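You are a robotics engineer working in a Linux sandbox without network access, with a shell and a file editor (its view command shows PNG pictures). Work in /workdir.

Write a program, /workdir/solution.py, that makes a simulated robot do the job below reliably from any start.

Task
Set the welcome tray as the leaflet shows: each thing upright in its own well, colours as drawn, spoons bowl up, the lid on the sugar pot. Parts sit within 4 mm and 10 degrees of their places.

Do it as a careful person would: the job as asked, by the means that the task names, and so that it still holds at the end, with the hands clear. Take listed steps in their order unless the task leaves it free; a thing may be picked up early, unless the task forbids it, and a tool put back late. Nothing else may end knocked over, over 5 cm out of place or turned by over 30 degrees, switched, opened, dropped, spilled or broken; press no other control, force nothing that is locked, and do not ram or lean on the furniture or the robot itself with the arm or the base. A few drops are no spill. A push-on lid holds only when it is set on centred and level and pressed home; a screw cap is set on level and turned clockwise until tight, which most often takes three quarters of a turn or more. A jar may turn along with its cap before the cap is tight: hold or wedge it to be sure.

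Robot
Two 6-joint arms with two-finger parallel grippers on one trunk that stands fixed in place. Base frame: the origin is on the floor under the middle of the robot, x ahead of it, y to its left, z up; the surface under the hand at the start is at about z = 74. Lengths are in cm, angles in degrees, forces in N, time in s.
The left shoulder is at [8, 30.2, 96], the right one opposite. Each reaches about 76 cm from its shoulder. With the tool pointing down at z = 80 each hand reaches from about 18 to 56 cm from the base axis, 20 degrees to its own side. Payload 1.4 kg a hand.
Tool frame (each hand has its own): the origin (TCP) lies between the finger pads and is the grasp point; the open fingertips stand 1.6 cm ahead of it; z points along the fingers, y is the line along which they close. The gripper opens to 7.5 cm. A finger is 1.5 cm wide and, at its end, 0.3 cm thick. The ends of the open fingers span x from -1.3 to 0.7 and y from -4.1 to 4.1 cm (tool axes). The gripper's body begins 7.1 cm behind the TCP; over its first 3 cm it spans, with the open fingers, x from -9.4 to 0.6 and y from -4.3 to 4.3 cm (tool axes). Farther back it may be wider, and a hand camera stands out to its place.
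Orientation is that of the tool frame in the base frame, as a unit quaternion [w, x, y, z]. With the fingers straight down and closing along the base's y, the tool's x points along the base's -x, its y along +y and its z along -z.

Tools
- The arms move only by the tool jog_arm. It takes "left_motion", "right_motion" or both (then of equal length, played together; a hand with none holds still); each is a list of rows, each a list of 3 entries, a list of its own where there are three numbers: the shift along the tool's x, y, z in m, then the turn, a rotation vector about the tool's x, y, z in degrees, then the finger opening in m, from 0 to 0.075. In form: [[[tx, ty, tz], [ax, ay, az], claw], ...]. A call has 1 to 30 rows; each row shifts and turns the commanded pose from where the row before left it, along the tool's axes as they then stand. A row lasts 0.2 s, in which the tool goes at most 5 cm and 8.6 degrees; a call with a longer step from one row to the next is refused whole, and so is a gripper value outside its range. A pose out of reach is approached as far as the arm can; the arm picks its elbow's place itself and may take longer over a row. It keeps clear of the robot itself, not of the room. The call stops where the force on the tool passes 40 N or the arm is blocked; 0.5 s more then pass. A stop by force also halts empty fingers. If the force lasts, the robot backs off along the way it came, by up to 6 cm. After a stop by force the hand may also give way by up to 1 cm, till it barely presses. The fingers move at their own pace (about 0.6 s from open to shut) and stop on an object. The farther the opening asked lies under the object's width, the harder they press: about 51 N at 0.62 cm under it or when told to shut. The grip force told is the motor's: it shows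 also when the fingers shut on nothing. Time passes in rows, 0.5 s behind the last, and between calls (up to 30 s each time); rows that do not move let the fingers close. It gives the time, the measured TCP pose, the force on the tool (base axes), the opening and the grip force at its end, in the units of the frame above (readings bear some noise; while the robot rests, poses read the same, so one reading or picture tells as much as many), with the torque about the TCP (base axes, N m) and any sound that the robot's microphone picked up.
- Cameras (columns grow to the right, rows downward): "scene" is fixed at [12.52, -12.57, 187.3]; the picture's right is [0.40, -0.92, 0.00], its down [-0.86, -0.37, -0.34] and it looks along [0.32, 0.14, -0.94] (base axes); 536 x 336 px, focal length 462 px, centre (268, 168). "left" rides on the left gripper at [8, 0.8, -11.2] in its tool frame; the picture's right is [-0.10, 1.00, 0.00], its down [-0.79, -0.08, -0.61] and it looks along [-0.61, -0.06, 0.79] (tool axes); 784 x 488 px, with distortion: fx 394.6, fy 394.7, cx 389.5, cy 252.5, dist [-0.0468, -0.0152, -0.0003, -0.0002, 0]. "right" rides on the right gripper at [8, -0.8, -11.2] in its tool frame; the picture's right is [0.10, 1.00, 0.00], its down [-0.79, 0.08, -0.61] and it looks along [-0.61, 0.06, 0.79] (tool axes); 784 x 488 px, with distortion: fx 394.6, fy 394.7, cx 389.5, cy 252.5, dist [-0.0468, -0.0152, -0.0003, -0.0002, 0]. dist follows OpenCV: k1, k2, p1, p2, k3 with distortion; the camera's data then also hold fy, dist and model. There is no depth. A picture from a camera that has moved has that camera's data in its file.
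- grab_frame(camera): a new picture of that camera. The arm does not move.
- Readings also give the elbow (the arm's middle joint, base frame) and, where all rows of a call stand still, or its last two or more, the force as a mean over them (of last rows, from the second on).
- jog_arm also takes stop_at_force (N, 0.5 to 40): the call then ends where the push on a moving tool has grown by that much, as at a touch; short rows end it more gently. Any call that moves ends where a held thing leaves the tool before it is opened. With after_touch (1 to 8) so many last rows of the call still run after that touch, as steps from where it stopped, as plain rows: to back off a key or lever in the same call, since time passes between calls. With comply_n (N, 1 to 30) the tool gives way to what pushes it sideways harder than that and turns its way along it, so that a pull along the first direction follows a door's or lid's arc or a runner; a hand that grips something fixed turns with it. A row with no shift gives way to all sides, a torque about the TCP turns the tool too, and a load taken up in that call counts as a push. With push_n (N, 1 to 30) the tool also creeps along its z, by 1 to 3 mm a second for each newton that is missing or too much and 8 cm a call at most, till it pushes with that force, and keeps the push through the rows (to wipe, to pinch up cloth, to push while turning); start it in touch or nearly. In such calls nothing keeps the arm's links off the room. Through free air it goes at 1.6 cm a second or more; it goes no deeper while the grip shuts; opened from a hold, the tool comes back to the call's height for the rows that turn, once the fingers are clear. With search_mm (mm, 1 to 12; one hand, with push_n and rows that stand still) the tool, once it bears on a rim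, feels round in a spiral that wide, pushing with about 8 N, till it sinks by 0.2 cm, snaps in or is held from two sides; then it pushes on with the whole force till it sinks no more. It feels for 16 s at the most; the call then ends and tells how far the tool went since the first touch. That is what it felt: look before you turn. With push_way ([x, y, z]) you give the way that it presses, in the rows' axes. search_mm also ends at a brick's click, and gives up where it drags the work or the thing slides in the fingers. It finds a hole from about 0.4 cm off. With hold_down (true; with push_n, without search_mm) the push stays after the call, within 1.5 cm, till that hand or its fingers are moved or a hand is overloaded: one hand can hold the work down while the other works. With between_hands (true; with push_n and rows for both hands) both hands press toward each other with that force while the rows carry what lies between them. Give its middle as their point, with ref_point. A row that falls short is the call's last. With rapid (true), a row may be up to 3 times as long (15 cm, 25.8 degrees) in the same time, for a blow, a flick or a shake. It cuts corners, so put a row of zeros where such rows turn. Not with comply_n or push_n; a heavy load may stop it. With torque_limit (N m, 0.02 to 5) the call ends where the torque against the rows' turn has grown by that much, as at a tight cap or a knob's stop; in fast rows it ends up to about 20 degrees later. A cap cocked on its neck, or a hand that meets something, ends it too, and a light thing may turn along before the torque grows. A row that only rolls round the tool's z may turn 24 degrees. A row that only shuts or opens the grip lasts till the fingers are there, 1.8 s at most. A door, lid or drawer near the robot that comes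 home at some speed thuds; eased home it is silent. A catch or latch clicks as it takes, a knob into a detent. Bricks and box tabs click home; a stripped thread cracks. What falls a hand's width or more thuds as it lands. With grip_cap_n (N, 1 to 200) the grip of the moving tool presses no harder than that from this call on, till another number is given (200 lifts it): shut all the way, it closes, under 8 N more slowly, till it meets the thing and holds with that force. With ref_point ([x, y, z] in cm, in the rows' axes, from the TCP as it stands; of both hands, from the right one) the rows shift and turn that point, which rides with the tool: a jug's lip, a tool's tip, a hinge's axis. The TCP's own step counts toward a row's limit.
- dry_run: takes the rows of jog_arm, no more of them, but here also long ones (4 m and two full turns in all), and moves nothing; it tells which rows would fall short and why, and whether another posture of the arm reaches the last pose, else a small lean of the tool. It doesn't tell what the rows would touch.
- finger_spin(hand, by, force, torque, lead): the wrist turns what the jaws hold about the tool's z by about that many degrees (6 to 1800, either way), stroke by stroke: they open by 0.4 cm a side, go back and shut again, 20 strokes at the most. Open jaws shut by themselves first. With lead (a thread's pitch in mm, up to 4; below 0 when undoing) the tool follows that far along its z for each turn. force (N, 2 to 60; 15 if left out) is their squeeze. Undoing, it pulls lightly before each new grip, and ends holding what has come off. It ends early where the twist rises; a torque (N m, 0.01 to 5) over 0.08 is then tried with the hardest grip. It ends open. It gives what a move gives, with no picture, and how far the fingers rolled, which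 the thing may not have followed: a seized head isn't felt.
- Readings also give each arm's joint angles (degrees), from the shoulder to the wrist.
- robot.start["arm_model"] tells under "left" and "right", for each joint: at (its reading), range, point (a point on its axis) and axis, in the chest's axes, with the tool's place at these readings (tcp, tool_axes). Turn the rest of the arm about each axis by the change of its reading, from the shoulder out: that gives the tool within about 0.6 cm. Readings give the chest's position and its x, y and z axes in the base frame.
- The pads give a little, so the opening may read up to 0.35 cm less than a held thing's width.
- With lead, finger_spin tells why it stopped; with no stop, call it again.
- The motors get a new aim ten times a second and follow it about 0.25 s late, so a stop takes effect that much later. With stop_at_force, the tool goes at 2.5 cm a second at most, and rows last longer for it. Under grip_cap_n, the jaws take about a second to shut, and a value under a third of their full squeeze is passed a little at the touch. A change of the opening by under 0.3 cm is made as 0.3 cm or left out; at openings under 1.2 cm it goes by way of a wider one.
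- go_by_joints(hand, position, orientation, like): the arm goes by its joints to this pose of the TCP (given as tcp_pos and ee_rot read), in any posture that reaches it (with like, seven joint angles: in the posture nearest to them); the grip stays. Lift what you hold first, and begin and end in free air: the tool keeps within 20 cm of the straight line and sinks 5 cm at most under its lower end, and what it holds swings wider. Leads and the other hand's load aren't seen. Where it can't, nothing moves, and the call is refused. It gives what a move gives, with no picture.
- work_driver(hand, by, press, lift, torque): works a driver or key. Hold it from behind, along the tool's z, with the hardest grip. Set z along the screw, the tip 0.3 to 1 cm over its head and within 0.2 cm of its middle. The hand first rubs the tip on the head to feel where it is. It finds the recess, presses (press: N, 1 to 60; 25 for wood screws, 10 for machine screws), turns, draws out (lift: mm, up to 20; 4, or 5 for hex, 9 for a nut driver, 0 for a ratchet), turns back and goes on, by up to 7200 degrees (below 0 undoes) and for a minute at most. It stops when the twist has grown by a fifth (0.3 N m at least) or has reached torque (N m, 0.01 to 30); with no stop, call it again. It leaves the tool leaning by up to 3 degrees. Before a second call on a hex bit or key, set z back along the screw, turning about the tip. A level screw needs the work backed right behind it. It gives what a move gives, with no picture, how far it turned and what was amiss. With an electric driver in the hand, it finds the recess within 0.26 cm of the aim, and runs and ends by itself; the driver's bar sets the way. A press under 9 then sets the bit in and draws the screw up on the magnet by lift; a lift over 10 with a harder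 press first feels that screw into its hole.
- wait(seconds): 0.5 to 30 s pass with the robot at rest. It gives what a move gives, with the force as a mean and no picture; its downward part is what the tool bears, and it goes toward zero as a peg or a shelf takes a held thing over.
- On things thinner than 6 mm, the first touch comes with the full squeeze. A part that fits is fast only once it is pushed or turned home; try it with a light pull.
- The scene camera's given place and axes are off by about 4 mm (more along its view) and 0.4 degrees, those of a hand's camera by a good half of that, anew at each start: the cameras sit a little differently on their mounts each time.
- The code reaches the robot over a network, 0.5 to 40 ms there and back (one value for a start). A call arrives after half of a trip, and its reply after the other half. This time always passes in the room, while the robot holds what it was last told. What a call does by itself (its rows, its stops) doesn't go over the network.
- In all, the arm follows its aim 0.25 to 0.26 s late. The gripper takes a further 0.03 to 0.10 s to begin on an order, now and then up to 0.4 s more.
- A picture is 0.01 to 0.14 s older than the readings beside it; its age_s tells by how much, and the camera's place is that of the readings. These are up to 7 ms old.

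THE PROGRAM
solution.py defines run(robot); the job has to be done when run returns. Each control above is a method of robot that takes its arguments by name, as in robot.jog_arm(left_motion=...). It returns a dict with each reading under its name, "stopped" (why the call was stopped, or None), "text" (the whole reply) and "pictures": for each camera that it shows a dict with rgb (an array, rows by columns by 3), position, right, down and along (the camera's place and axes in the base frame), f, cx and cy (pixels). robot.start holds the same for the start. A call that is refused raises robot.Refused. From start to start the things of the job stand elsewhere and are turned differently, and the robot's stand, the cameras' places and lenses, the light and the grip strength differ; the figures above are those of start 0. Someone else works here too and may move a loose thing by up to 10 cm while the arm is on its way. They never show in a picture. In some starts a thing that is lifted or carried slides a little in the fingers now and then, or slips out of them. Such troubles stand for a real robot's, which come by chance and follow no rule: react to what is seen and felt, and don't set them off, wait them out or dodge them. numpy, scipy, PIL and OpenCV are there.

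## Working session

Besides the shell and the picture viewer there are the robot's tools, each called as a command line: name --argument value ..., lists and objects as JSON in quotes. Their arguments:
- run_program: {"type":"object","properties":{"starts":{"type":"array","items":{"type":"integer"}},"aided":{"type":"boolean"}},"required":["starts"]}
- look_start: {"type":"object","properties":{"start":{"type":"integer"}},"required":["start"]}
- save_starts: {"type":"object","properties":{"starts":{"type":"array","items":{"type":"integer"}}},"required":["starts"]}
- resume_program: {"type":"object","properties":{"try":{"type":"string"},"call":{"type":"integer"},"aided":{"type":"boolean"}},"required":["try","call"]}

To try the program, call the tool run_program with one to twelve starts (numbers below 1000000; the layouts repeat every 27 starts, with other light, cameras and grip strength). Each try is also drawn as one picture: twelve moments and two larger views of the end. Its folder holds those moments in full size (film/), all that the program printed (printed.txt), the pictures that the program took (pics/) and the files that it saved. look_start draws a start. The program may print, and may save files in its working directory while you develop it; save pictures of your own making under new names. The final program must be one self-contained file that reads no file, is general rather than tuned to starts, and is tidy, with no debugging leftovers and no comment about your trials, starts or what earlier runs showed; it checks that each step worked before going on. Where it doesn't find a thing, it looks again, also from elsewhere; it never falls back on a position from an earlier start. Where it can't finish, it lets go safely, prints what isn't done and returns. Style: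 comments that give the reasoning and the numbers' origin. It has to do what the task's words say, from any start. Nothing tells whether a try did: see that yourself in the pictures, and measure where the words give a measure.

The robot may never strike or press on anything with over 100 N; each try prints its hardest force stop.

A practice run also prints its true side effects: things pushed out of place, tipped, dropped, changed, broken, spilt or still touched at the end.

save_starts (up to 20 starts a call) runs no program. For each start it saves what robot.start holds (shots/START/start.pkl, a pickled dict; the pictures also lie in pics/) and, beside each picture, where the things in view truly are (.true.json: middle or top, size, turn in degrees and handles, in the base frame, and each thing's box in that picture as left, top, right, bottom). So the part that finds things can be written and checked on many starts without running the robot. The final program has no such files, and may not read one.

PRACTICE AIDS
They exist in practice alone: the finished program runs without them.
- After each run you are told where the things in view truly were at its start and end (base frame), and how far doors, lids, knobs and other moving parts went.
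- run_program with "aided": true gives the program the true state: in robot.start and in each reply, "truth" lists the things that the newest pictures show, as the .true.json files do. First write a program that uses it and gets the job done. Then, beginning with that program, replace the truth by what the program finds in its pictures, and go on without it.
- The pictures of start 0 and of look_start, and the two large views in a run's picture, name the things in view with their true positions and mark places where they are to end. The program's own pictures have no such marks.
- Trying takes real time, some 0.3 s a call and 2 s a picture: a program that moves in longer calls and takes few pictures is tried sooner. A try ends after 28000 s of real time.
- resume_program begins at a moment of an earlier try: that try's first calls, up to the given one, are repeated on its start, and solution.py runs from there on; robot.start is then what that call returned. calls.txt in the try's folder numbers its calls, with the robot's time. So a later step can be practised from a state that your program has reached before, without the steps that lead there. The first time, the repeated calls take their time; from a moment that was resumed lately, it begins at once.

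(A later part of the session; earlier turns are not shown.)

```bash
cd /workdir; cat src/40_things.py; cat src/22_colours.py
```

```text
# ------------------------------------------------------------------------ finding and measuring

FIXED = [(solid, np.eye(4), -0.1) for solid in FURNITURE]


def lowered(kind, poses):
    """The poses moved up or down until the thing just touches the ground."""
    points = apply(poses, kind.bumpers)
    return shift(z=(ground_height(points) - points[..., 2]).max(-1)) @ poses


def support(kind, poses, views, count):
    """The evidence for each pose, summed over its silhouettes, and their area; both in square cm."""
    points = apply(poses, kind.points[:count]).astype(np.float32)
    areas = kind.areas[:count] * (SKIN / count)
    exposed = points[..., 2] > ground_height(points, TOPS) - 0.1
    total = area = 0
    for view in views:
        sight = view.eye - apply(poses[0], kind.middle)
        own = unit(sight) @ poses[:, :3, :3]
        weight = np.maximum(own @ areas.T, 0) * kind.bare[(own @ SIGHTS.T).argmax(1), :count] * exposed
        weight *= min(30 / np.linalg.norm(sight), 1)
        codes = lookup(view.codes, view.project(points))
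        total = total + (EVIDENCE[kind.colours[:count], codes] * weight).sum(1)
        area = area + ((codes != BLANK) * weight).sum(1)
    return total, area


def best_views(views, centre, size, most):
    """The views that show most of a ball, from near by and from different sides."""
    ball = centre + size * grid(*[(-0.6, 0, 0.6)] * 3)
    sights = np.array([view.eye - centre for view in views])
    merit = np.array([np.mean(lookup(view.codes, view.project(ball)) != BLANK) for view in views])
    merit = merit * (merit > 0.3) / np.maximum(np.linalg.norm(sights, axis=1), 20) ** 2
    chosen = []
    while len(chosen) < most and merit.max() > 0:
        k = merit.argmax()
        chosen.append(views[k])
        merit *= np.clip(angle_between(sights, sights[k]) / 30 + 0.2, 0, 1)
        merit[k] = 0
    return chosen


def search_pose(kind, spot, views, rng):
    """The pose near a spot that the colours support best: a random search for each way of lying."""
    def placed(xy, spin):
        return lowered(kind, shift(xy[:, 0], xy[:, 1]) @ spin @ shift(*-kind.middle))

    results = []
    for rest in kind.rests[not kind.stands:]:
        turns = kind.symmetry > 0 or abs(rest[2, 2]) < 0.9
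        count = 500 if turns else 80
        xy = spot[:2] + rng.normal(0, 0.4 * kind.size, (count, 2))
        spin = turn(Z, rng.uniform(0, 360, count)) @ rest
        order = np.argsort(-support(kind, placed(xy, spin), views, 80)[0])[:12]
        xy, spin = xy[order], spin[order]
        for scale in (1, 0.6, 0.35, 0.2):
            parent = np.arange(120) % len(xy)
            moves = scale * (np.arange(120) >= len(xy))
            xy = xy[parent] + rng.normal(0, 0.6, (120, 2)) * moves[:, None]
            flips = 180 * (rng.random(120) < 0.25 * (moves > 0))
            spin = turn(Z, turns * (rng.normal(0, 25, 120) * moves + flips)) @ spin[parent]
            poses = placed(xy, spin)
            scores = support(kind, poses, views, int(110 / scale))[0]
            order = np.argsort(-scores)[:int(2 + 6 * scale)]
            xy, spin = xy[order], spin[order]
        results.append(poses[order[0]])
        # Astride an edge of the mat, the tray or a well a thing leans, by up to some 25 degrees.
        around = np.c_[xy[0] + 0.8 * kind.size * grid((-1, 1), (-1, 1)), np.zeros(4)]
        if inside(xy[0], TRAY) or np.ptp(ground_height(around)) > 0:
            for scale in (1, 0.7, 0.45, 0.3, 0.2):
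                parent = np.arange(200) % len(xy)
                moves = scale * (np.arange(200) >= len(xy))[:, None]
                xy = xy[parent] + rng.normal(0, 0.5, (200, 2)) * moves
                wobble = np.tile(np.eye(4), (200, 1, 1))
                wobble[:, :3, :3] = Rotation.from_rotvec(rng.normal(0, 14, (200, 3)) * moves, degrees=True).as_matrix()
                spin = wobble @ spin[parent]
                poses = placed(xy, spin)
                order = np.argsort(-support(kind, poses, views, int(110 / scale))[0])[:5]
                xy, spin = xy[order], spin[order]
            results.append(poses[order[0]])
    return np.array(results)


def outline(kind, pose, view, blockers):
    """Visible points on the silhouettes of a thing's solids: place, direction along, outward, colour."""
    parts = []
    for solid in kind.outlined:
        corners = apply(pose, solid.corners)
        local = (corners - view.eye) @ view.pose[:3, :3]
        flat = (local[:, :2] / np.maximum(local[:, 2:], 0.1)).astype(np.float32)
        ring = corners[cv2.convexHull(flat * 400, returnPoints=False)[:, 0]]
        sides = np.roll(ring, -1, 0) - ring
        lengths = np.linalg.norm(np.cross(sides, unit(ring - view.eye)), axis=1) + 1e-9
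        ends = np.cumsum(lengths)
        pitch = local[:, 2].mean() / 110          # some 3.5 pixels
        marks = np.arange(pitch / 2, ends[-1], pitch)
        k = np.searchsorted(ends, marks)
        points = ring[k] + sides[k] * (1 - (ends[k] - marks) / lengths[k])[:, None]
        outward = unit(np.cross(sides[k], points - view.eye))
        outward *= np.sign(((points - corners.mean(0)) * outward).sum(1))[:, None]
        seen = view.sees(points, [(s, pose, 0.02) for s in kind.solids if s is not solid] + blockers)
        parts.append([a[seen] for a in (points, unit(sides[k]), outward, np.full(len(k), COLOURS.index(solid.colour)))])
    return [np.concatenate(column) for column in zip(*parts)]


def outline_edges(kind, pose, view, blockers, span):
    """Seeks a thing's outline in a view: the misses in pixels, their derivative and their weights."""
    points, along, outward, colours = outline(kind, pose, view, blockers)
    if len(points) < 8:
        return np.zeros(0), np.zeros((0, 6)), np.zeros(0)

    def strength(change, spots, across):
        """An edge counts for more where the thing's colour lies inside it and not outside."""
        inner, outer = (view.evidence(colours[:, None], spots + k * across[:, None]) for k in (-2, 2.5))
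        return np.linalg.norm(change, axis=-1) * np.clip(0.5 + 0.3 * inner - 0.25 * outer, 0.15, 1)

    found, across, weight = view.edges(points, along, outward, span, strength)
    return *view.linearise(points, apply(pose, kind.middle), found, across), weight


def fit_outline(kind, guess, doubt, views, blockers, reach=0.5):
    """Fits a pose to the edges within `reach` cm of its outline in the views.

    `doubt` is the covariance of the guess, about the thing's middle.  Gives the pose, its
    covariance and the share of the visible outline that lies on an edge.
    """
    centred = start = guess @ shift(*kind.middle)
    firm = inv(doubt)
    blockers = [b for b in blockers if b[2] < 0 or np.linalg.norm(b[1][:2, 3] - guess[:2, 3]) < 22]
    scale = [view.lens.focal[0] / np.linalg.norm(view.eye - start[:3, 3]) for view in views]
    for width in narrowing(np.clip(reach * max(scale), 3, 22)) + [2.5]:
        information, pull, hits = firm.copy(), firm @ between(centred, start), [np.zeros(0)]
        for view, pixels_per_cm in zip(views, scale):
            span = max(width * pixels_per_cm / max(scale), 2.5)
            miss, slope, weight = outline_edges(kind, centred @ shift(*-kind.middle), view, blockers, span)
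            w = robust(miss, weight, span)
            # Blur and rounded edges may shift a whole outline in or out, by half a pixel or so.
            swell = slope.T @ w / (w.sum() + 1 / 0.5 ** 2)
            information += slope.T * w @ slope - np.outer(swell, slope.T @ w)
            pull -= slope.T * w @ miss - swell * (w @ miss)
            hits.append((abs(miss) < 1.3) * np.minimum(weight * 5, 1))
        centred = nudge(centred, np.linalg.solve(information, pull))
    hits = np.concatenate(hits)
    return centred @ shift(*-kind.middle), inv(information), hits.sum() / max(len(hits), 30)


def levelled(kind, pose):
    """The pose set flat on the ground in the nearest way of lying, and by what angle it was turned."""
    options = []
    for rest in kind.rests:
        up = rest[2, :3]                  # the thing's own direction that points up when it lies so
        here = pose[2, :3]
        for k in range(kind.symmetry or 1):
            spin = 360 * k / kind.symmetry if kind.symmetry else np.degrees(np.arctan2(here[1], here[0]) - np.arctan2(up[1], up[0]))
            options.append(pose[:3, :3] @ turn(Z, spin)[:3, :3] @ up)
    up = max(options, key=lambda u: u[2])
    angle = angle_between(up, Z)
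    centred = nudge(pose @ shift(*kind.middle), np.r_[0, 0, 0, unit(np.cross(up, Z)) * angle])
    return lowered(kind, centred @ shift(*-kind.middle)), angle


RESTING = spread((1, 1, 0.03), (0.2, 0.2, 15))


def astride(kind, pose):
    """Whether the thing stands so near a step in the ground that it may lean."""
    points = apply(pose, kind.bumpers)
    return np.ptp([ground_height(points + d) for d in grid((-0.4, 0.4), (-0.4, 0.4), [0])]) > 0


def measure(kind, guess, views, blockers, reach=0.5):
    """The pose of a thing at rest, and the share of its outline that fits."""
    pose, _, share = fit_outline(kind, guess, spread(0.6, 10), views, blockers, reach)
    flat, angle = levelled(kind, pose)
    leans = astride(kind, pose)
    if angle < (8 if leans else 25):
        flat, _, flat_share = fit_outline(kind, flat, RESTING, views, blockers, 0.3)
        if angle < 3 or flat_share > share - (0.04 if leans else 0.15):
            return flat, flat_share
    return pose, share


def best_heading(kind, pose, views):
    """A cup's pose turned to where its handle shows beside it; the glossy wall itself tells little."""
    poses = pose @ turn(Z, np.arange(0, 360, 4))
    scores = support(HANDLE, poses, [view.without([(kind.solids[0], pose, 0.15)]) for view in views], 400)[0]
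    return poses[sum(np.roll(scores, k) for k in (-1, 0, 0, 1)).argmax()]


def seats_near(name, point, reach):
    return [seat for seat, (pose, _) in SEATS.items() if sort_of(seat) == name and np.linalg.norm(pose[:2, 3] - point[:2]) < reach]


def examine(name, guess, views, blockers, reach=0.5):
    """The thing as the views show it near a guess, with how well its outline and its colours fit."""
    kind = KINDS[name]
    thing = Thing(name, guess)
    if name == "cup":
        thing.pose = best_heading(kind, measure(kind, guess, views, blockers, reach)[0], views)
    thing.pose, thing.share = measure(kind, thing.pose, views, blockers, reach)
    for seat in seats_near(name, guess[:3, 3], 1.8) if guess[2, 2] > 0.9 else ():
        heading = np.degrees(np.arctan2(*(inv(SEATS[seat][0]) @ thing.pose)[1::-1, 0]))
        if kind.symmetry and name != "cup":
            heading = 180 * round(heading / 180) * kind.stands
        # The play of a well is 1 mm; a flat thing leans in its slot.
        carry = lever(kind.middle)
        doubt = carry @ spread(0.12, (1.2, 1.2, 3) if kind.stands else 3) @ carry.T
        pose, _, share = fit_outline(kind, SEATS[seat][0] @ turn(Z, heading), doubt, views, blockers, 0.4)
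        if share > thing.share - 0.12 or not (kind.stands or thing.share > 0.6):
            thing.pose, thing.share, thing.seat = pose, share, seat
    (thing.evidence,), (thing.shown,) = support(kind, thing.pose[None], views, SKIN)
    return thing


def identify(name, spot, views, blockers, rng):
    """The likeliest pose of a named thing near a spot, as a Thing with its merit; None if it isn't there."""
    kind = KINDS[name]
    poses = search_pose(kind, spot, views, rng)
    total, area = support(kind, poses, views, SKIN)
    guesses = list(poses[(total > 0.8 * total.max()) & (total > 0.15 * (area + 5))])
    best = None
    for guess in guesses + [SEATS[seat][0] for seat in seats_near(name, spot, 4)]:
        thing = examine(name, guess, views, blockers)
        # Things stand far more often than they lie, and lie far more often than they stand on their heads.
        thing.merit = thing.evidence / len(views) * (0.5 + thing.share) * np.interp(thing.pose[2, 2], (-1, 0, 0.8), (0.75, 0.92, 1))
        if inside(thing.centre, TABLE) and thing.colour > 0.1 and thing.share > 0.25 and (not best or thing.merit > best.merit):
            best = thing
    return best


class Thing:
    def __init__(self, name, pose, seat=None):
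        self.name, self.kind, self.pose = name, KINDS[name], pose
        self.seat = seat                  # the well or slot in which it stands
        self.doubted = False              # whether it has had to be looked at from elsewhere
        self.share = 0.0                  # of its outline that lies on edges
        self.evidence = self.shown = 0.0  # for its colours, and the area that they were seen on

    @property
    def colour(self):
        return self.evidence / (self.shown + 4)

    @property
    def centre(self):
        return apply(self.pose, self.kind.middle)

    def blockers(self, grow=0.1):
        return [(solid, self.pose, grow) for solid in self.kind.solids]

    def prisms(self):
        """For each solid the circle or the rectangle round its plan, whichever is smaller."""
        for solid in self.kind.solids:
            corners = apply(self.pose, solid.corners)
            plan, top = corners[:, :2].astype(np.float32), corners[:, 2].max()
            middle, radius = cv2.minEnclosingCircle(plan)
            centre, (a, b), heading = cv2.minAreaRect(plan)
            yield (*middle, 0, 0, 0, radius, top) if np.pi * radius ** 2 < a * b else (*centre, heading, a / 2, b / 2, 0, top)


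def find_things(missing, views, known, rng):
    """Looks in the views for the named things, apart from the known ones; gives those it finds."""
    missing, found = list(missing), []
    xs, ys = (np.arange(low, high, 0.6) for low, high in TABLE)
    voxels = grid(xs, ys, (0.7, 1.9, 3.1, 4.3))
    voxels[:, 2] += ground_height(voxels, TOPS)
    pixels = [view.project(voxels).astype(np.float32) for view in views]
    for _ in range(3):
        others = [b for thing in known + found for b in thing.blockers(0.15)]
        rest = [view.without(others) for view in views]
        codes = np.array([lookup(view.codes, p) for view, p in zip(rest, pixels)])
        sightings = (codes != BLANK).sum(0)
        spots = []
        for name in set(missing):
            colours = np.unique(KINDS[name].colours[:8])
            # A point inside a thing shows one of its colours in every picture.
            heat = (EVIDENCE[colours].max(0)[codes].sum(0) / (sightings + 1)).reshape(len(xs), len(ys), -1)
            heat = cv2.GaussianBlur(np.maximum(heat, 0).sum(-1).astype(np.float32), None, 1.3)
            peaks = np.argwhere((heat == cv2.dilate(heat, np.ones((7, 7)))) & (heat > 0.12))
            peaks = sorted(peaks, key=lambda p: -heat[tuple(p)])[:missing.count(name) + 3]
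            spots += [(name, np.array([xs[i], ys[j], MAT_Z + 2])) for i, j in peaks]
        offers = []
        for name, spot in spots:
            shown = best_views(rest, spot, 3, 6)
            offers.append(identify(name, spot, shown, others + FIXED, rng) if len(shown) >= 2 else None)
        # Of the offers for one place the one that explains most wins; of the places, the clearest.
        winners = []
        for thing in sorted(filter(None, offers), key=lambda t: -t.merit):
            if not any(overlap(thing, other) for other in known + found + winners):
                winners.append(thing)
        before = len(found)
        for thing in sorted(winners, key=lambda t: -t.colour * t.share):
            if thing.name in missing:
                found.append(thing)
                missing.remove(thing.name)
        if not missing or len(found) == before:
            break
    for k, thing in enumerate(found):
        others = [b for other in known + found if other is not thing for b in other.blockers()]
        shown = best_views([view.without(others) for view in views], thing.centre, thing.kind.size, 6)
        if shown:
            found[k] = examine(thing.name, thing.pose, shown, others + FIXED)
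    return found


def overlap(a, b):
    """Whether two things reach into each other by more than the pictures' errors explain."""
    if np.linalg.norm(a.centre - b.centre) > a.kind.size + b.kind.size:
        return False
    for first, second in ((a, b), (b, a)):
        points = apply(inv(second.pose) @ first.pose, np.vstack([first.kind.bumpers, first.kind.middle]))
        if (second.kind.hull.depth(points) > 0.5).any():
            return True
    return False


# ------------------------------------------------------------------------------------- colours
# Each colour from deep shade to full light, measured in pictures balanced so that the mat is
# MAT_RGB.  After a comma come its shades under glare or where it mirrors the wood.

MAT_RGB = np.array([72.0, 94, 96])
PALETTE = {
    "blue": "031636 09244f 28457b 4061a9 5977bd",
    "green": "0b3107 204d18 43854d 559761 74c67a",
    "yellow": "5d4902 7e5e05 c9a523 e2b646 fed253",
    "red": "550705 7a1b17 b53632 cf4a48 ec8b8c",
    "orange": "9d560d c27628 f38e30 f29745 ffbd72, b27748 d8a488",
    "purple": "3e1c51 733a95 7d43a0 8c4fb2 9f73bc",
    "gold": "393204 6d570e 97741d cc9d31 f7d06c, aa9258 cdc08f",
    "teal": "003030 004848 026666 088c91 29e2f1",
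    "white": "2d2d2a 4d4f4c 6d706d 999a9a e0e0dc",
    "sky": "0f3b53 3e7bb1 54a1e5 74b5f5 a4d2ff",
    "celadon": "1f372a 40604a 608468 84a88c b0d6b6, 40604a 505434",
    "sugar": "40604a 608468 6c706c 999a9a e0e0dc",
    "steel": "2e3224 393c2d 494430 735f3a b19c75, 442b0c 725f43 5d5c4f 8a8a84",
    "red jam": "300202 470607 5f140c 801a16 a03c34 b0a8a0",
    "orange jam": "422002 6a3405 8f4a0a b0600f d08030 b0a8a0",
    "purple jam": "0e040a 1c0614 2b0f28 40183a 60305a b0a8a8",
    "paper": "4a4434 6c644c 948a6c bcb090 e8e0c0",
    "mat": "162725 344849 475d5f 546b6d 708d8f",
    "table": "836f4a a9966d c6ac80 e8c491 ffe6ae",
    "tray": "291402 674526 88603e 9b7150 c09878",
    "dark": "08080a 141416 202024 303036 50505a",
}
COLOURS = list(PALETTE)
GROUNDS = ["mat", "table", "tray", None]        # what lies behind a pixel; None stands for anything
LEVELS = (72, 56, 14)                           # steps of the three colour features in the lookup table
FEATURE_LOW, FEATURE_HIGH = np.array([-2.8, -1.1, 2.0]), np.array([2.8, 1.6, 5.9])


def features(rgb):
    """Red against blue, green against both, and brightness; in logarithms, so that gains add."""
    r, g, b = np.moveaxis(np.log(np.asarray(rgb, np.float32) + 8), -1, 0)
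    return np.stack([r - b, g - (r + b) / 2, (r + g + b) / 3], -1)


def squash(f):
    """Maps features to 0..1, with finer steps near grey, where the pale colours crowd."""
    def warp(v):
        return np.concatenate([np.arcsinh(v[..., :2] * np.float32([3, 6])), v[..., 2:]], -1)
    return (warp(f) - warp(FEATURE_LOW)) / (warp(FEATURE_HIGH) - warp(FEATURE_LOW))


def evidence_table():
    """For each colour, ground and cell of features: from -1, surely not this colour, to +1, surely so."""
    steps = np.linspace(FEATURE_LOW, FEATURE_HIGH, 2000)
    cells = grid(*[np.interp((np.arange(n) + 0.5) / n, squash(steps)[:, k], steps[:, k]) for k, n in enumerate(LEVELS)])
    chroma = cells[:, :2] * (1, 2)
    likely = np.zeros((len(COLOURS), len(cells)))
    for row, text in zip(likely, PALETTE.values()):
        chains = [features([list(bytes.fromhex(code)) for code in chain.split()]) for chain in text.split(",")]
        shades = [[np.interp(t, np.arange(len(chain)), column) for column in chain.T]
                  for chain in chains for t in np.linspace(0, len(chain) - 1, 3 * len(chain) - 2)]
        for a, b, light in shades:
            # Saturation varies more than hue, and dark pixels are grainy.
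            strength, heading = np.hypot(a, 2 * b), np.arctan2(2 * b, a)
            grain = 0.035 + 2 / np.exp(light)
            sigmas = np.array([grain + 0.16 * strength, grain + 0.06 * strength])
            off = (chroma - (a, 2 * b)) @ turn(Z, np.degrees(heading))[:2, :2] / sigmas
            row += (1 + ((off ** 2).sum(1) + ((cells[:, 2] - light) / 0.25) ** 2) / 8) ** -5.5 / sigmas.prod() / len(shades)
    table = np.zeros((len(COLOURS), len(GROUNDS) + 1, len(cells)), np.float32)
    pale = likely[[COLOURS.index(c) for c in ("white", "paper", "table", "dark")]].mean(0)
    for k, own in enumerate(likely):
        # Other things may stand in front of either; those of a like colour don't count against it.
        others = np.median(likely, 0) + 0.3 * likely.mean(0) + 0.003
        for j, ground in enumerate(GROUNDS):
            behind = pale + 0.4 * own if ground is None else likely[COLOURS.index(ground)]
            table[k, j] = np.clip(np.log((own + 0.3 * others) / (behind + others)) / 2.5, -1, 1)
    return table.reshape(len(COLOURS), -1)


EVIDENCE = evidence_table()
CELLS = int(np.prod(LEVELS))
BLANK = len(GROUNDS) * CELLS                    # the code of pixels that tell nothing
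```

```bash
cd /workdir/dev; for f in build.py rec.py spy.py few.py sm.py cr.py pl.py ov.py ovx.py cache.py tx.py ed.py; do echo "=== $f"; cat $f; done; ls ../runs ../data
```

```text
=== build.py
import sys,glob
parts=sorted(glob.glob('/workdir/src/*.py'))
s=''.join(open(p).read() for p in parts)
open('/workdir/dev/prog.py','w').write(s)
for t in sys.argv[1:]: s+='\n\n'+open(f'/workdir/dev/{t}.py').read()
open('/workdir/solution.py','w').write(s)
=== rec.py
import pickle as _pk, time as _tm
class Rec:
    """dev: logs every call"""
    def __init__(s, robot):
        s.r=robot; s.start=robot.start; s.Refused=robot.Refused; s.f=open('log.pkl','wb'); s.n=0
        s.dump(('start',{},robot.start)); s.truth=robot.start.get('truth')
    def dump(s,e):
        name,kw,r=e
        r=dict(r)
        if r.get('pictures'):
            r['pictures']={k:{**p,'rgb':cv2.imencode('.png',np.ascontiguousarray(p['rgb']),[cv2.IMWRITE_PNG_COMPRESSION,1])[1]} for k,p in r['pictures'].items()}
        _pk.dump((name,kw,r),s.f); s.f.flush()
    def note(s,name,**kw): s.dump(('note',dict(kind=name,**kw),{}))
    def __getattr__(s,name):
        f=getattr(s.r,name)
        def g(**kw):
            r=f(**kw); s.n+=1; s.dump((name,kw,r))
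            if r.get('truth'): s.truth=r['truth']
            return r
        return g
=== spy.py
# ---- dev logging
import traceback as _tb
np.set_printoptions(precision=2,suppress=True,linewidth=200)
_NAME={'blue tea carton':'blue tea','green tea carton':'green tea','yellow tea carton':'yellow tea','shortbread packet':'shortbread','small milk bottle':'milk','mini red jam jar':'red jam','mini orange jam jar':'orange jam','mini purple jam jar':'purple jam','gold coffee capsule':'gold capsule','teal coffee capsule':'teal capsule','blue rimmed cup':'cup','coffee spoon':'spoon','green sugar pot':'pot','sugar pot lid':'lid','welcome card':'card'}
class _G: f=None; R=None; J=None; o=None; pic=0; al=[]
def _log(*a): print(f'{_G.R.n:4d}',*a,file=_G.f,flush=True)
_print=print
def print(*a,**k):
    if not k: _log('PRINT',*a)
    _print(*a,**k)
def _wrap(cls,name,after=None,before=None):
    f=getattr(cls,name)
    def g(self,*a,**k):
        b=before(self,*a,**k) if before else None
        r=f(self,*a,**k)
        if after: after(self,r,b,*a,**k)
        return r
    setattr(cls,name,g)
def _truth(th):
    T=_G.R.truth
    if not T: return ''
    if _G.o is None:
        sp=[t for t in _G.R.start['truth'] if t['name']=='coffee spoon']; s=max(sp,key=lambda t:t['centre'][1])
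        _G.o=np.array([round((s['centre'][0]-2.4)/5)*5+2.4-9.55+.3,round((s['centre'][1]+.2)/5)*5-.2+23.0-.27,0])
    c=[t for t in T if _NAME.get(t['name'])==th.name]
    if not c: return ''
    p=th.centre+(1.05*th.pose[:3,0] if th.name=='cup' else 0)
    t=min(c,key=lambda t:np.linalg.norm(t['centre']-_G.o-p))
    return f"err{p-(t['centre']-_G.o)} tilt {angle_between(th.pose[:3,2],Z):.0f}/{t['tilt']}"
_align=align
def align(view,guess,doubt,blockers,tries=1):
    r=_align(view,guess,doubt,blockers,tries); _G.al.append(f'{r[1]}/{r[2]:.2f} d{np.linalg.norm(between(guess,view.pose)[:3]):.2f},{np.linalg.norm(between(guess,view.pose)[3:]):.2f}'); return r
def _snap(view=None):
    _G.R.note('state',pic=_G.pic,pose=None if view is None else view.pose,things=[(t.name,t.pose,t.home) for t in _G.J.things])
def _a_look(arm,v,b,*a):
    _G.pic+=1; v.pic=_G.pic; _log('  pic',_G.pic,arm.name,*_G.al); _snap(v)
_wrap(Arm,'look',_a_look,lambda *a:_G.al.clear())
_wrap(Arm,'glide',lambda arm,r,b,t,*a,**k:_log('   glide',b,'miss',between(t,arm.tool)[:3],f'{np.linalg.norm(between(t,arm.tool)[3:]):.1f}',(arm.tool@arm.hold)[:3,3] if arm.load else ''),lambda arm,t,*a,**k:between(arm.tool,t)[:3])
_wrap(Arm,'stir',lambda arm,r,b,x:_log('   stir',x,(arm.tool@arm.hold)[:3,3]))
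_wrap(Arm,'shut',lambda arm,r,b,f:_log('  shut',arm.width,arm.reply[arm.name+'_finger_force']))
_wrap(Arm,'allows',lambda arm,r,b,p:None if r else _log('  REFUSED',arm.name,p[-1],arm.pose_at(p[-1])[:3,3]))
_wrap(Arm,'find_fingers',lambda arm,r,b,v:_log('mount',arm.mount[:3,3]-arm.given_mount[:3,3],arm.calibration.state[:24]))
def _a_conf(J,r,b,th,views):
    if hasattr(th,'colour'): _log('  confirm',th.name,r,f'c{th.colour:.2f} s{th.share:.2f} d{np.linalg.norm(th.centre-b):.2f}',th.centre if th.seated else '',_truth(th)); _snap()
def _b_conf(J,th,v):
    th.__dict__.pop('colour',None); return th.centre
_wrap(Job,'confirm',_a_conf,_b_conf)
def _a_load(J,r,b,arm):
    m=shift(*arm.load.kind.middle); _log('  load',f's{arm.load.share:.2f} w{arm.width} dh',between(b@m,arm.hold@m),'foot',arm.load.pose[:3,3],_truth(arm.load)); _snap()
_wrap(Job,'check_load',_a_load,lambda J,arm:arm.taken)
_lean=lambda T:np.degrees(np.arctan2(-T[2,0],-T[2,2]))
_wrap(Job,'pick',None,lambda J,arm,th,pose,g:_log('PICK',th.name,arm.name,th.centre,f"lean {_lean(pose@g['tool']):.0f} w{g['width']} site",apply(g['tool'],np.array([-.2,0,.6])),arm.solve(pose@g['tool']).round()))
_wrap(Job,'set_down',lambda J,r,b,arm,t,d:_log(' DOWN',(arm.tool@arm.hold)[:3,3]-t[:3,3]),lambda J,arm,t,d:_log(' PUT',t[:3,3],d,f'lean {_lean(t@inv(arm.hold)):.0f}',arm.solve(t@inv(arm.hold)).round()))
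_wrap(Job,'fulfil',None,lambda J,s:_log('=====',s,f'cpu {_tm.process_time():.0f}'))
_wrap(Job,'search',lambda J,r,b:_log('SEARCHED, missing',J.missing),lambda J:_log('SEARCH',J.missing))
_wrap(Job,'survey',lambda J,r,b:([_log(' found',t.name,t.centre,f"c{getattr(t,'colour',0):.2f} s{getattr(t,'share',0):.2f}",_truth(t)) for t in J.things],_snap()))
_wrap(Job,'__init__',lambda J,*a:setattr(_G,'J',J))
_run=run
def run(robot):
    _G.R=Rec(robot); _G.f=open('log.txt','w')
    try: _run(_G.R)
    except Exception: _log(_tb.format_exc()); raise
=== few.py
_ff=Job.fulfil
Job.fulfil=lambda J,s:_ff(J,s) if STEPS.index(s)<3 else None
=== sm.py
# one line per step
import sys,re,glob
def rd(r): return r if '/' in r else '/workdir/runs/'+r if 'start' in r else sorted(glob.glob(f'/workdir/runs/*_start{r}'))[-1]
for r in sys.argv[1:]:
    t=open(rd(r)+'/log.txt').read();print('##',rd(r).split('/')[-1])
    for b in re.split(r'\n(?= *\d+ ===== )',t)[1:]:
        L=b.split('\n');o=[L[0].replace('===== ','').split(' cpu')[0].strip()+':'];st=0
        for l in L[1:]:
            if 'PICK' in l: m=re.search(r'(left|right).*lean (\S+) w(\S+)',l);o.append(f'{m[1][0].upper()}{m[2]}w{m[3]}')
            elif ' stir' in l: st+=1
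            elif ' PUT' in l: st=0;o.append('>'+re.search(r'lean (\S+)',l)[1]+('' if re.search(r'\] (1\.\d|0\.\d) lean',l) else 'spot'))
            elif ' DOWN' in l: o.append('*'*st+('' if abs(float(l.split()[-1].strip('[]') or l.split()[-2].strip('[]')))<.2 else l.split('DOWN')[1]))
            elif 'PRINT' in l: o.append('*'*st+'!'+l.split('PRINT')[1].split(':',1)[-1]+';');st=0
            elif 'REFUSED' in l: o.append('r')
            elif 'SEARCHED' in l: o.append('S'+l.split('missing')[1].replace(' []',''))
            elif 'Error' in l: o.append(l)
        c=[l for l in L if 'confirm' in l]
        if c: o.append(re.sub(r'\[.*?\] ?(?=err)','',c[-1].split('confirm')[1]).replace('  ',' '))
        print(' '.join(x for x in o if x))
=== cr.py
from pl import *
for s in map(int,sys.argv[1:]):
    J=job_for(s)
    for st in STEPS[:6]:
        t=[t for t in J.things if t.name==sort_of(st) and not t.seat][0];t.pose=SEATS[st][0];t.seat=st
    th=[t for t in J.things if t.name=='card'][0];p=Plan(th,[SEATS['card'][0]],'card',J.arms,J.room(th),[]);t=p.table
    print(s,J.base[:2,3],p.cost)
    for pl in (0,1):
      for a in (0,1):
        r=t[(p.place[t['pose']]==pl)&(t['arm']==a)];T=p.poses[r['pose']]@p.grips['tool'][r['grip']]
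        print('  ','start goal'.split()[pl],'RL'[a],sorted({(int(np.sign(x[0,1])),int(round(lean(x)))) for x in T}))
=== pl.py
# offline planning test on found layouts
from tr import *
import time,json,glob
np.set_printoptions(precision=1,suppress=True,linewidth=200)
class Fake:
    Refused=Exception
    def __init__(s,st): s.start=st
def job_for(s):
    D=data(s);J=Job(Fake(D['start']));J.locate_tray()
    for n,p,*_ in pickle.load(open(f'/workdir/data/f{s}.pkl','rb')): J.things.append(Thing(n,p))
    J.things+=[Thing(sort_of(k),SEATS[k][0],k) for k in SLOTS]
    return J
def lean(T): return np.degrees(np.arctan2(-T[2,0],-T[2,2]))
def play(J,steps=STEPS,quiet=14):
    out=[]
    for step in steps:
        txt='';worst=0
        for _ in range(6):
            if step=='lid' and not J.placed('pot'): break
            p=next((p for p in J.plans(step,[]) if np.isfinite(p.cost)),None)
            if p is None:
                th=[t for t in J.things if t.name==sort_of(step) and t.seat not in STEPS];worst=99
                if not th: txt+='none';break
                p=Plan(th[0],[SEATS[step][0]],step,J.arms,J.room(th[0]),[])
                txt+=f'IMPOSSIBLE(start {(p.place[p.table["pose"]]==0).sum()} goal {(p.place[p.table["pose"]]==1).sum()})';th[0].pose=SEATS[step][0];th[0].seat=step;break
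            a,b=p.first_move();g=p.grips[a['grip']]['tool'];th=p.thing;worst=max(worst,p.cost)
            txt+=('' if p.seats[1] else f'({th.name})')+f"{'RL'[a['arm']]}{lean(p.poses[a['pose']]@g):.0f}>{lean(p.poses[b['pose']]@g):.0f}[{p.cost:.0f}] "
            th.pose=p.poses[b['pose']];th.seat=p.seats.get(p.place[b['pose']])
            if th.seat==step: break
        if worst>quiet: out.append(f'{step}: {txt}')
    return '| '.join(out)
if __name__=='__main__':
  for s in map(int,sys.argv[1:]):
    J=job_for(s);t0=time.time();o=play(J,quiet=24)
    print(s,J.base[:2,3],f'{time.time()-t0:.0f}s',o,flush=True)
=== ov.py
# ov.py RUN pic[:name[:radius]] ...   overlays of believed outlines
from prog import *
import vz,sys,glob
from cache import frames,pic
def draw(f,name=None,R=None,n=480,marks=True):
    v=View(pic(f),f['pose']);T=[Thing(a,p) for a,p,_ in f['things']];T+=[Thing(a,p) for a,p,_ in f['first'] if a not in [t.name for t in T]]
    if name:
        th=min([t for t in T if t.name.startswith(name)],key=lambda t:np.linalg.norm(t.centre-v.eye))
        u=v.project(th.centre);R=(R or th.kind.size*1.3)*v.lens.focal[0]/((th.centre-v.eye)@v.pose[:3,2]);k=n/2/R;size=(n,n)
    else: u=np.array([392,244]);k=1;size=(784,488)
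    o=np.array(size)/2
    im=cv2.warpAffine(v.rgb,np.array([[k,0,o[0]-k*u[0]],[0,k,o[1]-k*u[1]]]),size,flags=cv2.INTER_CUBIC)
    bl=[b for t in T for b in t.blockers(0)]
    if marks:
      for t in T:
        for p in (v.project(outline(t.kind,t.pose,v,FIXED+[b for o2 in T if o2 is not t for b in o2.blockers(0)])[0])-u)*k+o: cv2.circle(im,tuple(int(round(x)) for x in p),int(k>1.5),(255,0,255),-1)
      P=LANDMARKS[LANDMARKS[:,9]==0,:3];P=P[v.sees(P,bl)]
      for p in (v.project(P)-u)*k+o: cv2.circle(im,tuple(int(round(x)) for x in p),int(k>1.5),(0,255,255),-1)
    return im[::-1,::-1]
if __name__=='__main__':
    F=frames(sys.argv[1]);ims=[];lab=[]
    for a in sys.argv[2:]:
        p=a.lstrip('-').split(':');ims.append(draw(F[int(p[0])],p[1] if len(p)>1 else None,float(p[2]) if len(p)>2 else None,marks=a[0]!='-'));lab.append(a)
    vz.mont(ims,min(len(ims),3 if ims[0].shape[1]<500 else 2),labels=lab)
=== ovx.py
# ovx.py run/pic[:name[:radius]] ...  overlays from several runs
from ov import *
ims=[];lab=[];C={}
for a in sys.argv[1:]:
    r,b=a.lstrip('-').split('/');p=b.split(':')
    if r not in C: C={r:frames(r)}
    ims.append(draw(C[r][int(p[0])],p[1] if len(p)>1 else None,float(p[2]) if len(p)>2 else None,n=400,marks=a[0]!='-'));lab.append(a)
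vz.mont(ims,min(len(ims),4 if ims[0].shape[1]<500 else 2),labels=lab)
=== cache.py
# cache.py RUN: per-picture cache of a run (png-encoded) for quick access
import sys,pickle,os,glob,cv2
def rundir(r):
    return r if 'start' in r else sorted(glob.glob(f'/workdir/runs/*_start{r}'))[-1].split('/')[-1]
def frames(run):
    run=rundir(run);p=f'/workdir/data/r{run}.pkl'
    if os.path.exists(p): return pickle.load(open(p,'rb'))
    f=open(f'/workdir/runs/{run}/log.pkl','rb');out={};last=None
    while True:
        try: name,kw,r=pickle.load(f)
        except Exception: break
        if name=='grab_frame': pic=list(r['pictures'].values())[0];tr=r.get('truth');cam=kw['camera']
        if name in('jog_arm','start'): last=r
        if name=='note' and kw['kind']=='state':
            if kw['pose'] is not None: out[kw['pic']]=dict(pose=kw['pose'],truth=tr,cam=cam,pic=pic,first=kw['things'],extra=kw.get('extra'),width=last[cam+'_width'])
            if kw['pic'] in out: out[kw['pic']]['things']=kw['things']
    return out
def pic(f): return {**f['pic'],'rgb':cv2.imdecode(f['pic']['rgb'],1)}
=== tx.py
# tx.py RUN regex : reply texts that match
import sys,pickle,re
from cache import rundir
f=open(f'/workdir/runs/{rundir(sys.argv[1])}/log.pkl','rb');n=0;k=0
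while k<int(sys.argv[3]):
    try: name,kw,r=pickle.load(f)
    except Exception: break
    if name in('note','start'): continue
    n+=1
    if name!='dry_run' and re.search(sys.argv[2],r['text']):
        k+=1;a='left' if 'left_motion' in kw else 'right'
        print(n,name,a,len(kw.get(a+'_motion',[])),r[a+'_joint angles'],r[a+'_tcp_pos'],'|',' '.join(l for l in r['text'].split('\n') if re.search(sys.argv[2],l))[:330])
=== ed.py
def sub(p,a,b,cnt=1):
    p='/workdir/src/'+p;s=open(p).read();assert a in s,(p,a);open(p,'w').write(s.replace(a,b,cnt))
def span(p,a,b,new):
    p='/workdir/src/'+p;s=open(p).read();i=s.index(a);j=s.index(b,i) if b else len(s);open(p,'w').write(s[:i]+new+s[j:])
../data:
0.pkl
1.pkl
12.pkl
13.pkl
15.pkl
16.pkl
17.pkl
19.pkl
3.pkl
4.pkl
6.pkl
7.pkl
9.pkl
col.npz
col2.npy
f0.pkl
f1.pkl
f12.pkl
f13.pkl
f15.pkl
f16.pkl
f17.pkl
f19.pkl
f3.pkl
f4.pkl
f6.pkl
f7.pkl
f9.pkl
p0.pkl
p1.pkl
p12.pkl
p13.pkl
p15.pkl
p16.pkl
p17.pkl
p19.pkl
p3.pkl
p4.pkl
p6.pkl
p7.pkl
p9.pkl
r016_start0.pkl
r016_start2.pkl
r016_start5.pkl
src_ctx3

../runs:
002_start1
004_start0
005_start11
005_start2
006_start2
007_start2
008_start0
009_start0
010_start0
011_start1
011_start12
011_start13
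011_start15
011_start16
011_start17
011_start19
011_start3
011_start4
011_start6
011_start7
011_start9
012_start0
012_start2
012_start5
013_start2
014_start0
015_start0
016_start0
016_start2
016_start5
```

```bash
cd /workdir; cat src/30_camera.py
```

```text
# ----------------------------------------------------------------------------------- pictures

def camera_pose(picture):
    m = np.eye(4)
    m[:3] = np.c_[picture["right"], picture["down"], picture["along"], picture["position"]]
    return m


class Lens:
    def __init__(self, picture):
        self.focal = np.array([picture["f"], picture.get("fy", picture["f"])])
        self.centre = np.array([picture["cx"], picture["cy"]])
        self.dist = picture.get("dist", np.zeros(5))
        self.shape = picture["rgb"].shape[:2]

    def rays(self, stride):
        """The direction, in the camera's frame, of every so-many-th pixel."""
        v, u = np.mgrid[stride // 2:self.shape[0]:stride, stride // 2:self.shape[1]:stride]
        pixels = np.stack([u, v], -1)
        rays = np.dstack([(pixels - self.centre) / self.focal, np.ones(u.shape)])
        for _ in range(5):
            rays[..., :2] += (pixels - self.project(rays)) / self.focal
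        return rays

    def project(self, points):
        """Pixels of points in the camera's frame; those beside or behind it land off the picture."""
        depth = np.maximum(points[..., 2], 0.01)
        x, y = points[..., 0] / depth, points[..., 1] / depth
        k1, k2, p1, p2 = self.dist[:4]
        r2 = np.minimum(x * x + y * y, 2.5)
        gain = 1 + k1 * r2 + k2 * r2 * r2
        bent = np.stack([x * gain + 2 * p1 * x * y + p2 * (r2 + 2 * x * x),
                         y * gain + p1 * (r2 + 2 * y * y) + 2 * p2 * x * y], -1)
        return np.clip(bent * self.focal + self.centre, -5000, 5000)

    def free_mask(self, mount=None, width=None, margin=4):
        """Pixels clear of the picture's border, of the hand's body and, given their opening, of the fingers."""
        free = np.zeros(self.shape, np.uint8)
        free[1:-1, 1:-1] = 1
        if mount is not None:
            back = inv(mount)
            for corners in finger_pieces(width) if width is not None else ():
                cv2.fillConvexPoly(free, cv2.convexHull(self.project(apply(back, corners)).astype(np.int32)), 0)
            free[int(self.project(apply(back, np.array([FINGER_FRONT, 0, -5.0])))[1]):] = 0
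        return cv2.erode(free, np.ones((2 * margin + 1,) * 2, np.uint8)) > 0


def lookup(image, pixels):
    """The image's values at the nearest pixels; its border stands for all that lies outside."""
    u = np.clip(np.rint(pixels[..., 0]), 0, image.shape[1] - 1).astype(int)
    v = np.clip(np.rint(pixels[..., 1]), 0, image.shape[0] - 1).astype(int)
    return image[v, u]


def sample(image, pixels):
    """The image's values, interpolated, on a two-dimensional array of pixel positions."""
    return cv2.remap(image, pixels.astype(np.float32), None, cv2.INTER_LINEAR, borderMode=cv2.BORDER_REPLICATE)


class View:
    """A picture with the pose of its camera."""

    def __init__(self, picture, pose, mount=None, width=None):
        self.lens = Lens(picture)
        self.rgb = picture["rgb"]
        self.free = self.lens.free_mask(mount, width)
        self.pose = pose
        self.codes = None

    @property
    def eye(self):
        return self.pose[:3, 3]

    def project(self, points):
        return self.lens.project((points - self.eye) @ self.pose[:3, :3])

    def sees(self, points, blockers=()):
        """Which points are in the picture and behind none of the (solid, pose, margin) blockers."""
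        seen = lookup(self.free, self.project(points))
        for solid, pose, grow in blockers:
            if seen.any():
                seen[seen] = ~solid.hides(pose, self.eye, points[seen], grow)
        return seen

    def classify(self, mat_rgb):
        """Codes each pixel by its colour and the ground behind it.

        The colours are balanced on the mat; `mat_rgb` is how that looked in the camera's last
        picture, and how it looks now is given back.
        """
        rays = self.lens.rays(4) @ self.pose[:3, :3].T
        ground = np.full(rays.shape[:2], 3, np.uint8)
        for label, area, z in ((1, TABLE, TABLE_Z), (0, MAT, MAT_Z), (1, RACK, RACK_Z), (2, TRAY, MAT_Z), (2, TRAY, TRAY_Z)):
            ground[inside(self.eye + rays * (self.eye[2] - z) / np.maximum(-rays[..., 2:], 0.01), area)] = label
        seen = self.rgb[2::4, 2::4][(ground == 0) & self.free[2::4, 2::4]]
        if mat_rgb is not None:
            seen = seen[abs(features(seen) - features(mat_rgb)).max(1) < 0.5]
        if len(seen) > 600 or mat_rgb is None:
            mat_rgb = np.median(seen, 0) if len(seen) else MAT_RGB
        # A bright mat may be its sheen as well as the exposure, so brightness is only half evened out.
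        balance = ((features(MAT_RGB) - features(mat_rgb)) * (1, 1, 0.5)).astype(np.float32)
        steps = squash(features(cv2.GaussianBlur(self.rgb, (3, 3), 0)) + balance) * LEVELS
        cell = np.ravel_multi_index(tuple(np.moveaxis(steps.astype(int), -1, 0)), LEVELS, mode="clip")
        ground = cv2.resize(ground, self.rgb.shape[1::-1], interpolation=cv2.INTER_NEAREST).astype(np.int32)
        self.codes = (ground * CELLS + cell).astype(np.int32)
        return mat_rgb

    def without(self, blockers):
        """A copy in which the pixels that show the hand or these (solid, pose, margin) blockers tell nothing."""
        masked = copy.copy(self)
        masked.codes = np.where(self.free, self.codes, np.int32(BLANK))
        for solid, pose, grow in blockers:
            corners = (apply(pose, solid.corners) - self.eye) @ self.pose[:3, :3]
            if corners[:, 2].min() > 1:
                hull = cv2.convexHull(self.lens.project(corners).astype(np.int32))
                cv2.fillConvexPoly(masked.codes, hull, BLANK)
                cv2.polylines(masked.codes, [hull], True, BLANK, 1 + int(max(grow, 0) * 2 * self.lens.focal[0] / corners[:, 2].mean()))
        return masked

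    def evidence(self, colours, pixels):
        return EVIDENCE[colours, lookup(self.codes, pixels)]

    def edges(self, points, along, outward, span, strength):
        """Looks for an edge within `span` pixels across each point of an outline.

        strength(change, spots) rates the relative change of colour, going inward, at each spot.
        Gives each edge's pixel, its direction across, and a weight that is 0 where there is none.
        """
        pixels = self.project(points)
        tangent = unit(self.project(points + 0.01 * along) - pixels)
        across = np.c_[-tangent[:, 1], tangent[:, 0]]
        across *= np.sign(((self.project(points + 0.01 * outward) - pixels) * across).sum(1))[:, None]
        pitch = 0.5 if span < 8 else 1.0
        steps = np.arange(-span - 2 * pitch, span + 2.1 * pitch, pitch)
        spots = pixels[:, None] + steps[:, None] * across[:, None]
        colour = sum(sample(self.rgb, spots + k * tangent[:, None]).astype(np.float32) for k in (-1.5, 0, 1.5)) / 3
        # 10 grey levels keep the grain of dark parts from counting as a large relative change.
        change = (colour[:, :-2] - colour[:, 2:]) / (2 * pitch) / (colour.mean(1, keepdims=True) + 10)
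        rating, steps = strength(change, spots[:, 1:-1], across), steps[1:-1]
        rating = rating * lookup(self.free, spots[:, 1:-1])
        peak = (rating[:, 1:-1] >= rating[:, :-2]) & (rating[:, 1:-1] >= rating[:, 2:])
        k = np.argmax(rating[:, 1:-1] * peak * np.exp(-0.5 * (steps[1:-1] / span) ** 2), 1) + 1
        rows = np.arange(len(k))
        before, best, after = rating[rows, k - 1], rating[rows, k], rating[rows, k + 1]
        offset = steps[k] + pitch * np.clip(0.5 * (before - after) / np.minimum(before - 2 * best + after, -1e-6), -1, 1)
        weight = np.clip((best - 0.025) / 0.08, 0, 1) * peak[rows, k - 1]
        return pixels + offset[:, None] * across, across, weight

    def linearise(self, points, centre, found, across):
        """How far the points project from the edges found, and how that changes if they move together."""
        pixels = self.project(points)
        slope = np.stack([((self.project(points + 0.001 * axis) - pixels) * across).sum(1) for axis in (X, Y, Z)], 1) * 1000
        return ((pixels - found) * across).sum(1), np.c_[slope, np.cross(points - centre, slope) * np.radians(1)]


def robust(miss, weight, span):
    """Weights (1 / pixel squared) that fade for edges far off.

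    Neighbouring points err together, so each counts as a third of a measurement.
    """
    sigma = max(span / 3.5, 0.6)
    return weight / (1 + (miss / sigma) ** 2) ** 2 / sigma ** 2 / 3


def narrowing(span):
    """Search widths, in pixels, from a first one down to the finest."""
    spans = [span]
    while spans[-1] > 3:
        spans.append(spans[-1] * 0.72)
    return spans + [2.5]


def align(view, guess, doubt, blockers, tries=1):
    """Sets the view's pose so that the furniture's edges fit its picture.

    `guess` and its covariance `doubt` are what was known before.  With several tries the fit also
    starts from poses scattered accordingly.  Gives the information matrix of the picture alone and
    how many edge points fit, as a count and as a share of those in sight.
    """
    view.pose = guess
    points, outward, change, when = np.split(LANDMARKS, [3, 6, 9], axis=1)
    facing = np.sign(((view.eye - points) * outward).sum(1))
    keep = (when[:, 0] == 0) | (when[:, 0] == facing)
    for solid, pose, grow in blockers:
        keep[keep] = ~solid.hides(pose, view.eye, points[keep], grow)
    points, outward, change = points[keep], outward[keep], change[keep]
    firm = inv(doubt)
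    wobble = np.sqrt(np.trace(doubt[:3, :3])) / 25 + np.radians(np.sqrt(np.trace(doubt[3:, 3:])))
    first_span = np.clip(1.5 * view.lens.focal[0] * wobble, 5, 20)
    scatter = np.random.default_rng(0).multivariate_normal(np.zeros(6), doubt, tries)
    scatter[0] = 0
    best = (0, 0.0, guess, np.zeros((6, 6)))
    for step in scatter:
        view.pose = nudge(guess, step)
        for span in narrowing(first_span):
            i = view.sees(points)
            if i.sum() < 12:
                break
            found, across, weight = view.edges(points[i], np.cross(Z, outward[i]), outward[i], span,
                                               lambda c, *_: (c * change[i, None]).sum(-1))
            miss, slope = view.linearise(points[i], view.eye, found, across)
            w = robust(miss, weight, span)
            information = slope.T * w @ slope
            pull = slope.T * w @ miss - firm @ between(guess, view.pose)
            view.pose = nudge(view.pose, np.linalg.solve(information + firm, pull))
        else:
            fits = (abs(miss) < 1) & (weight > 0.1)
            if fits.sum() > best[0]:
                best = (fits.sum(), fits.mean(), view.pose, information)
    view.pose = best[2]
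    return best[3], best[0], best[1]


def find_tray(picture):
    """The base frame's pose in the tray's frame, from the scene camera; None if the tray is hidden."""
    view = View(picture, camera_pose(picture))
    # Seen from above at one pixel a centimetre, the mat is bluish, the tray and the table reddish.
    xs, ys = np.arange(-5.0, 100), np.arange(-100.0, 100)
    pixels = view.project(grid(xs, ys, [MAT_Z + 1])).reshape(len(xs), len(ys), 2)
    colour = sample(view.rgb, pixels).astype(np.float32)
    redness = np.clip((colour[..., 0] - colour[..., 2]) / (colour[..., 0] + colour[..., 2] + 30), -0.15, 0.15)
    plan = grid(np.arange(-25.0, 16), np.arange(-48.0, 49))
    pattern = np.where(inside(plan, MAT) & ~inside(plan, TRAY) & ~inside(plan, RACK), -1, 1).reshape(41, 97)
    match = cv2.matchTemplate(redness * lookup(view.free, pixels), (pattern - pattern.mean()).astype(np.float32), cv2.TM_CCORR)
    i, j = np.unravel_index(match.argmax(), match.shape)
    base = shift(-25 - xs[i], -48 - ys[j])
    guess = base @ camera_pose(picture)
    # The camera is off by 0.4 cm and 0.4 degrees; the tray's place and heading are still rough.
    carry = lever(guess[:3, 3] - (0, 0, TRAY_Z))
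    rough = carry @ spread((1.5, 1.5, 0.01), (0.01, 0.01, 2)) @ carry.T
    doubt = rough + spread(0.4, 0.4)
    _, count, _ = align(view, guess, doubt, [(solid, np.eye(4), -0.1) for solid in FURNITURE], tries=30)
    if count < 150:
        return None
    step = inv(carry) @ rough @ inv(doubt) @ between(guess, view.pose)
    return shift(step[0], step[1]) @ turn(Z, step[5]) @ base
```

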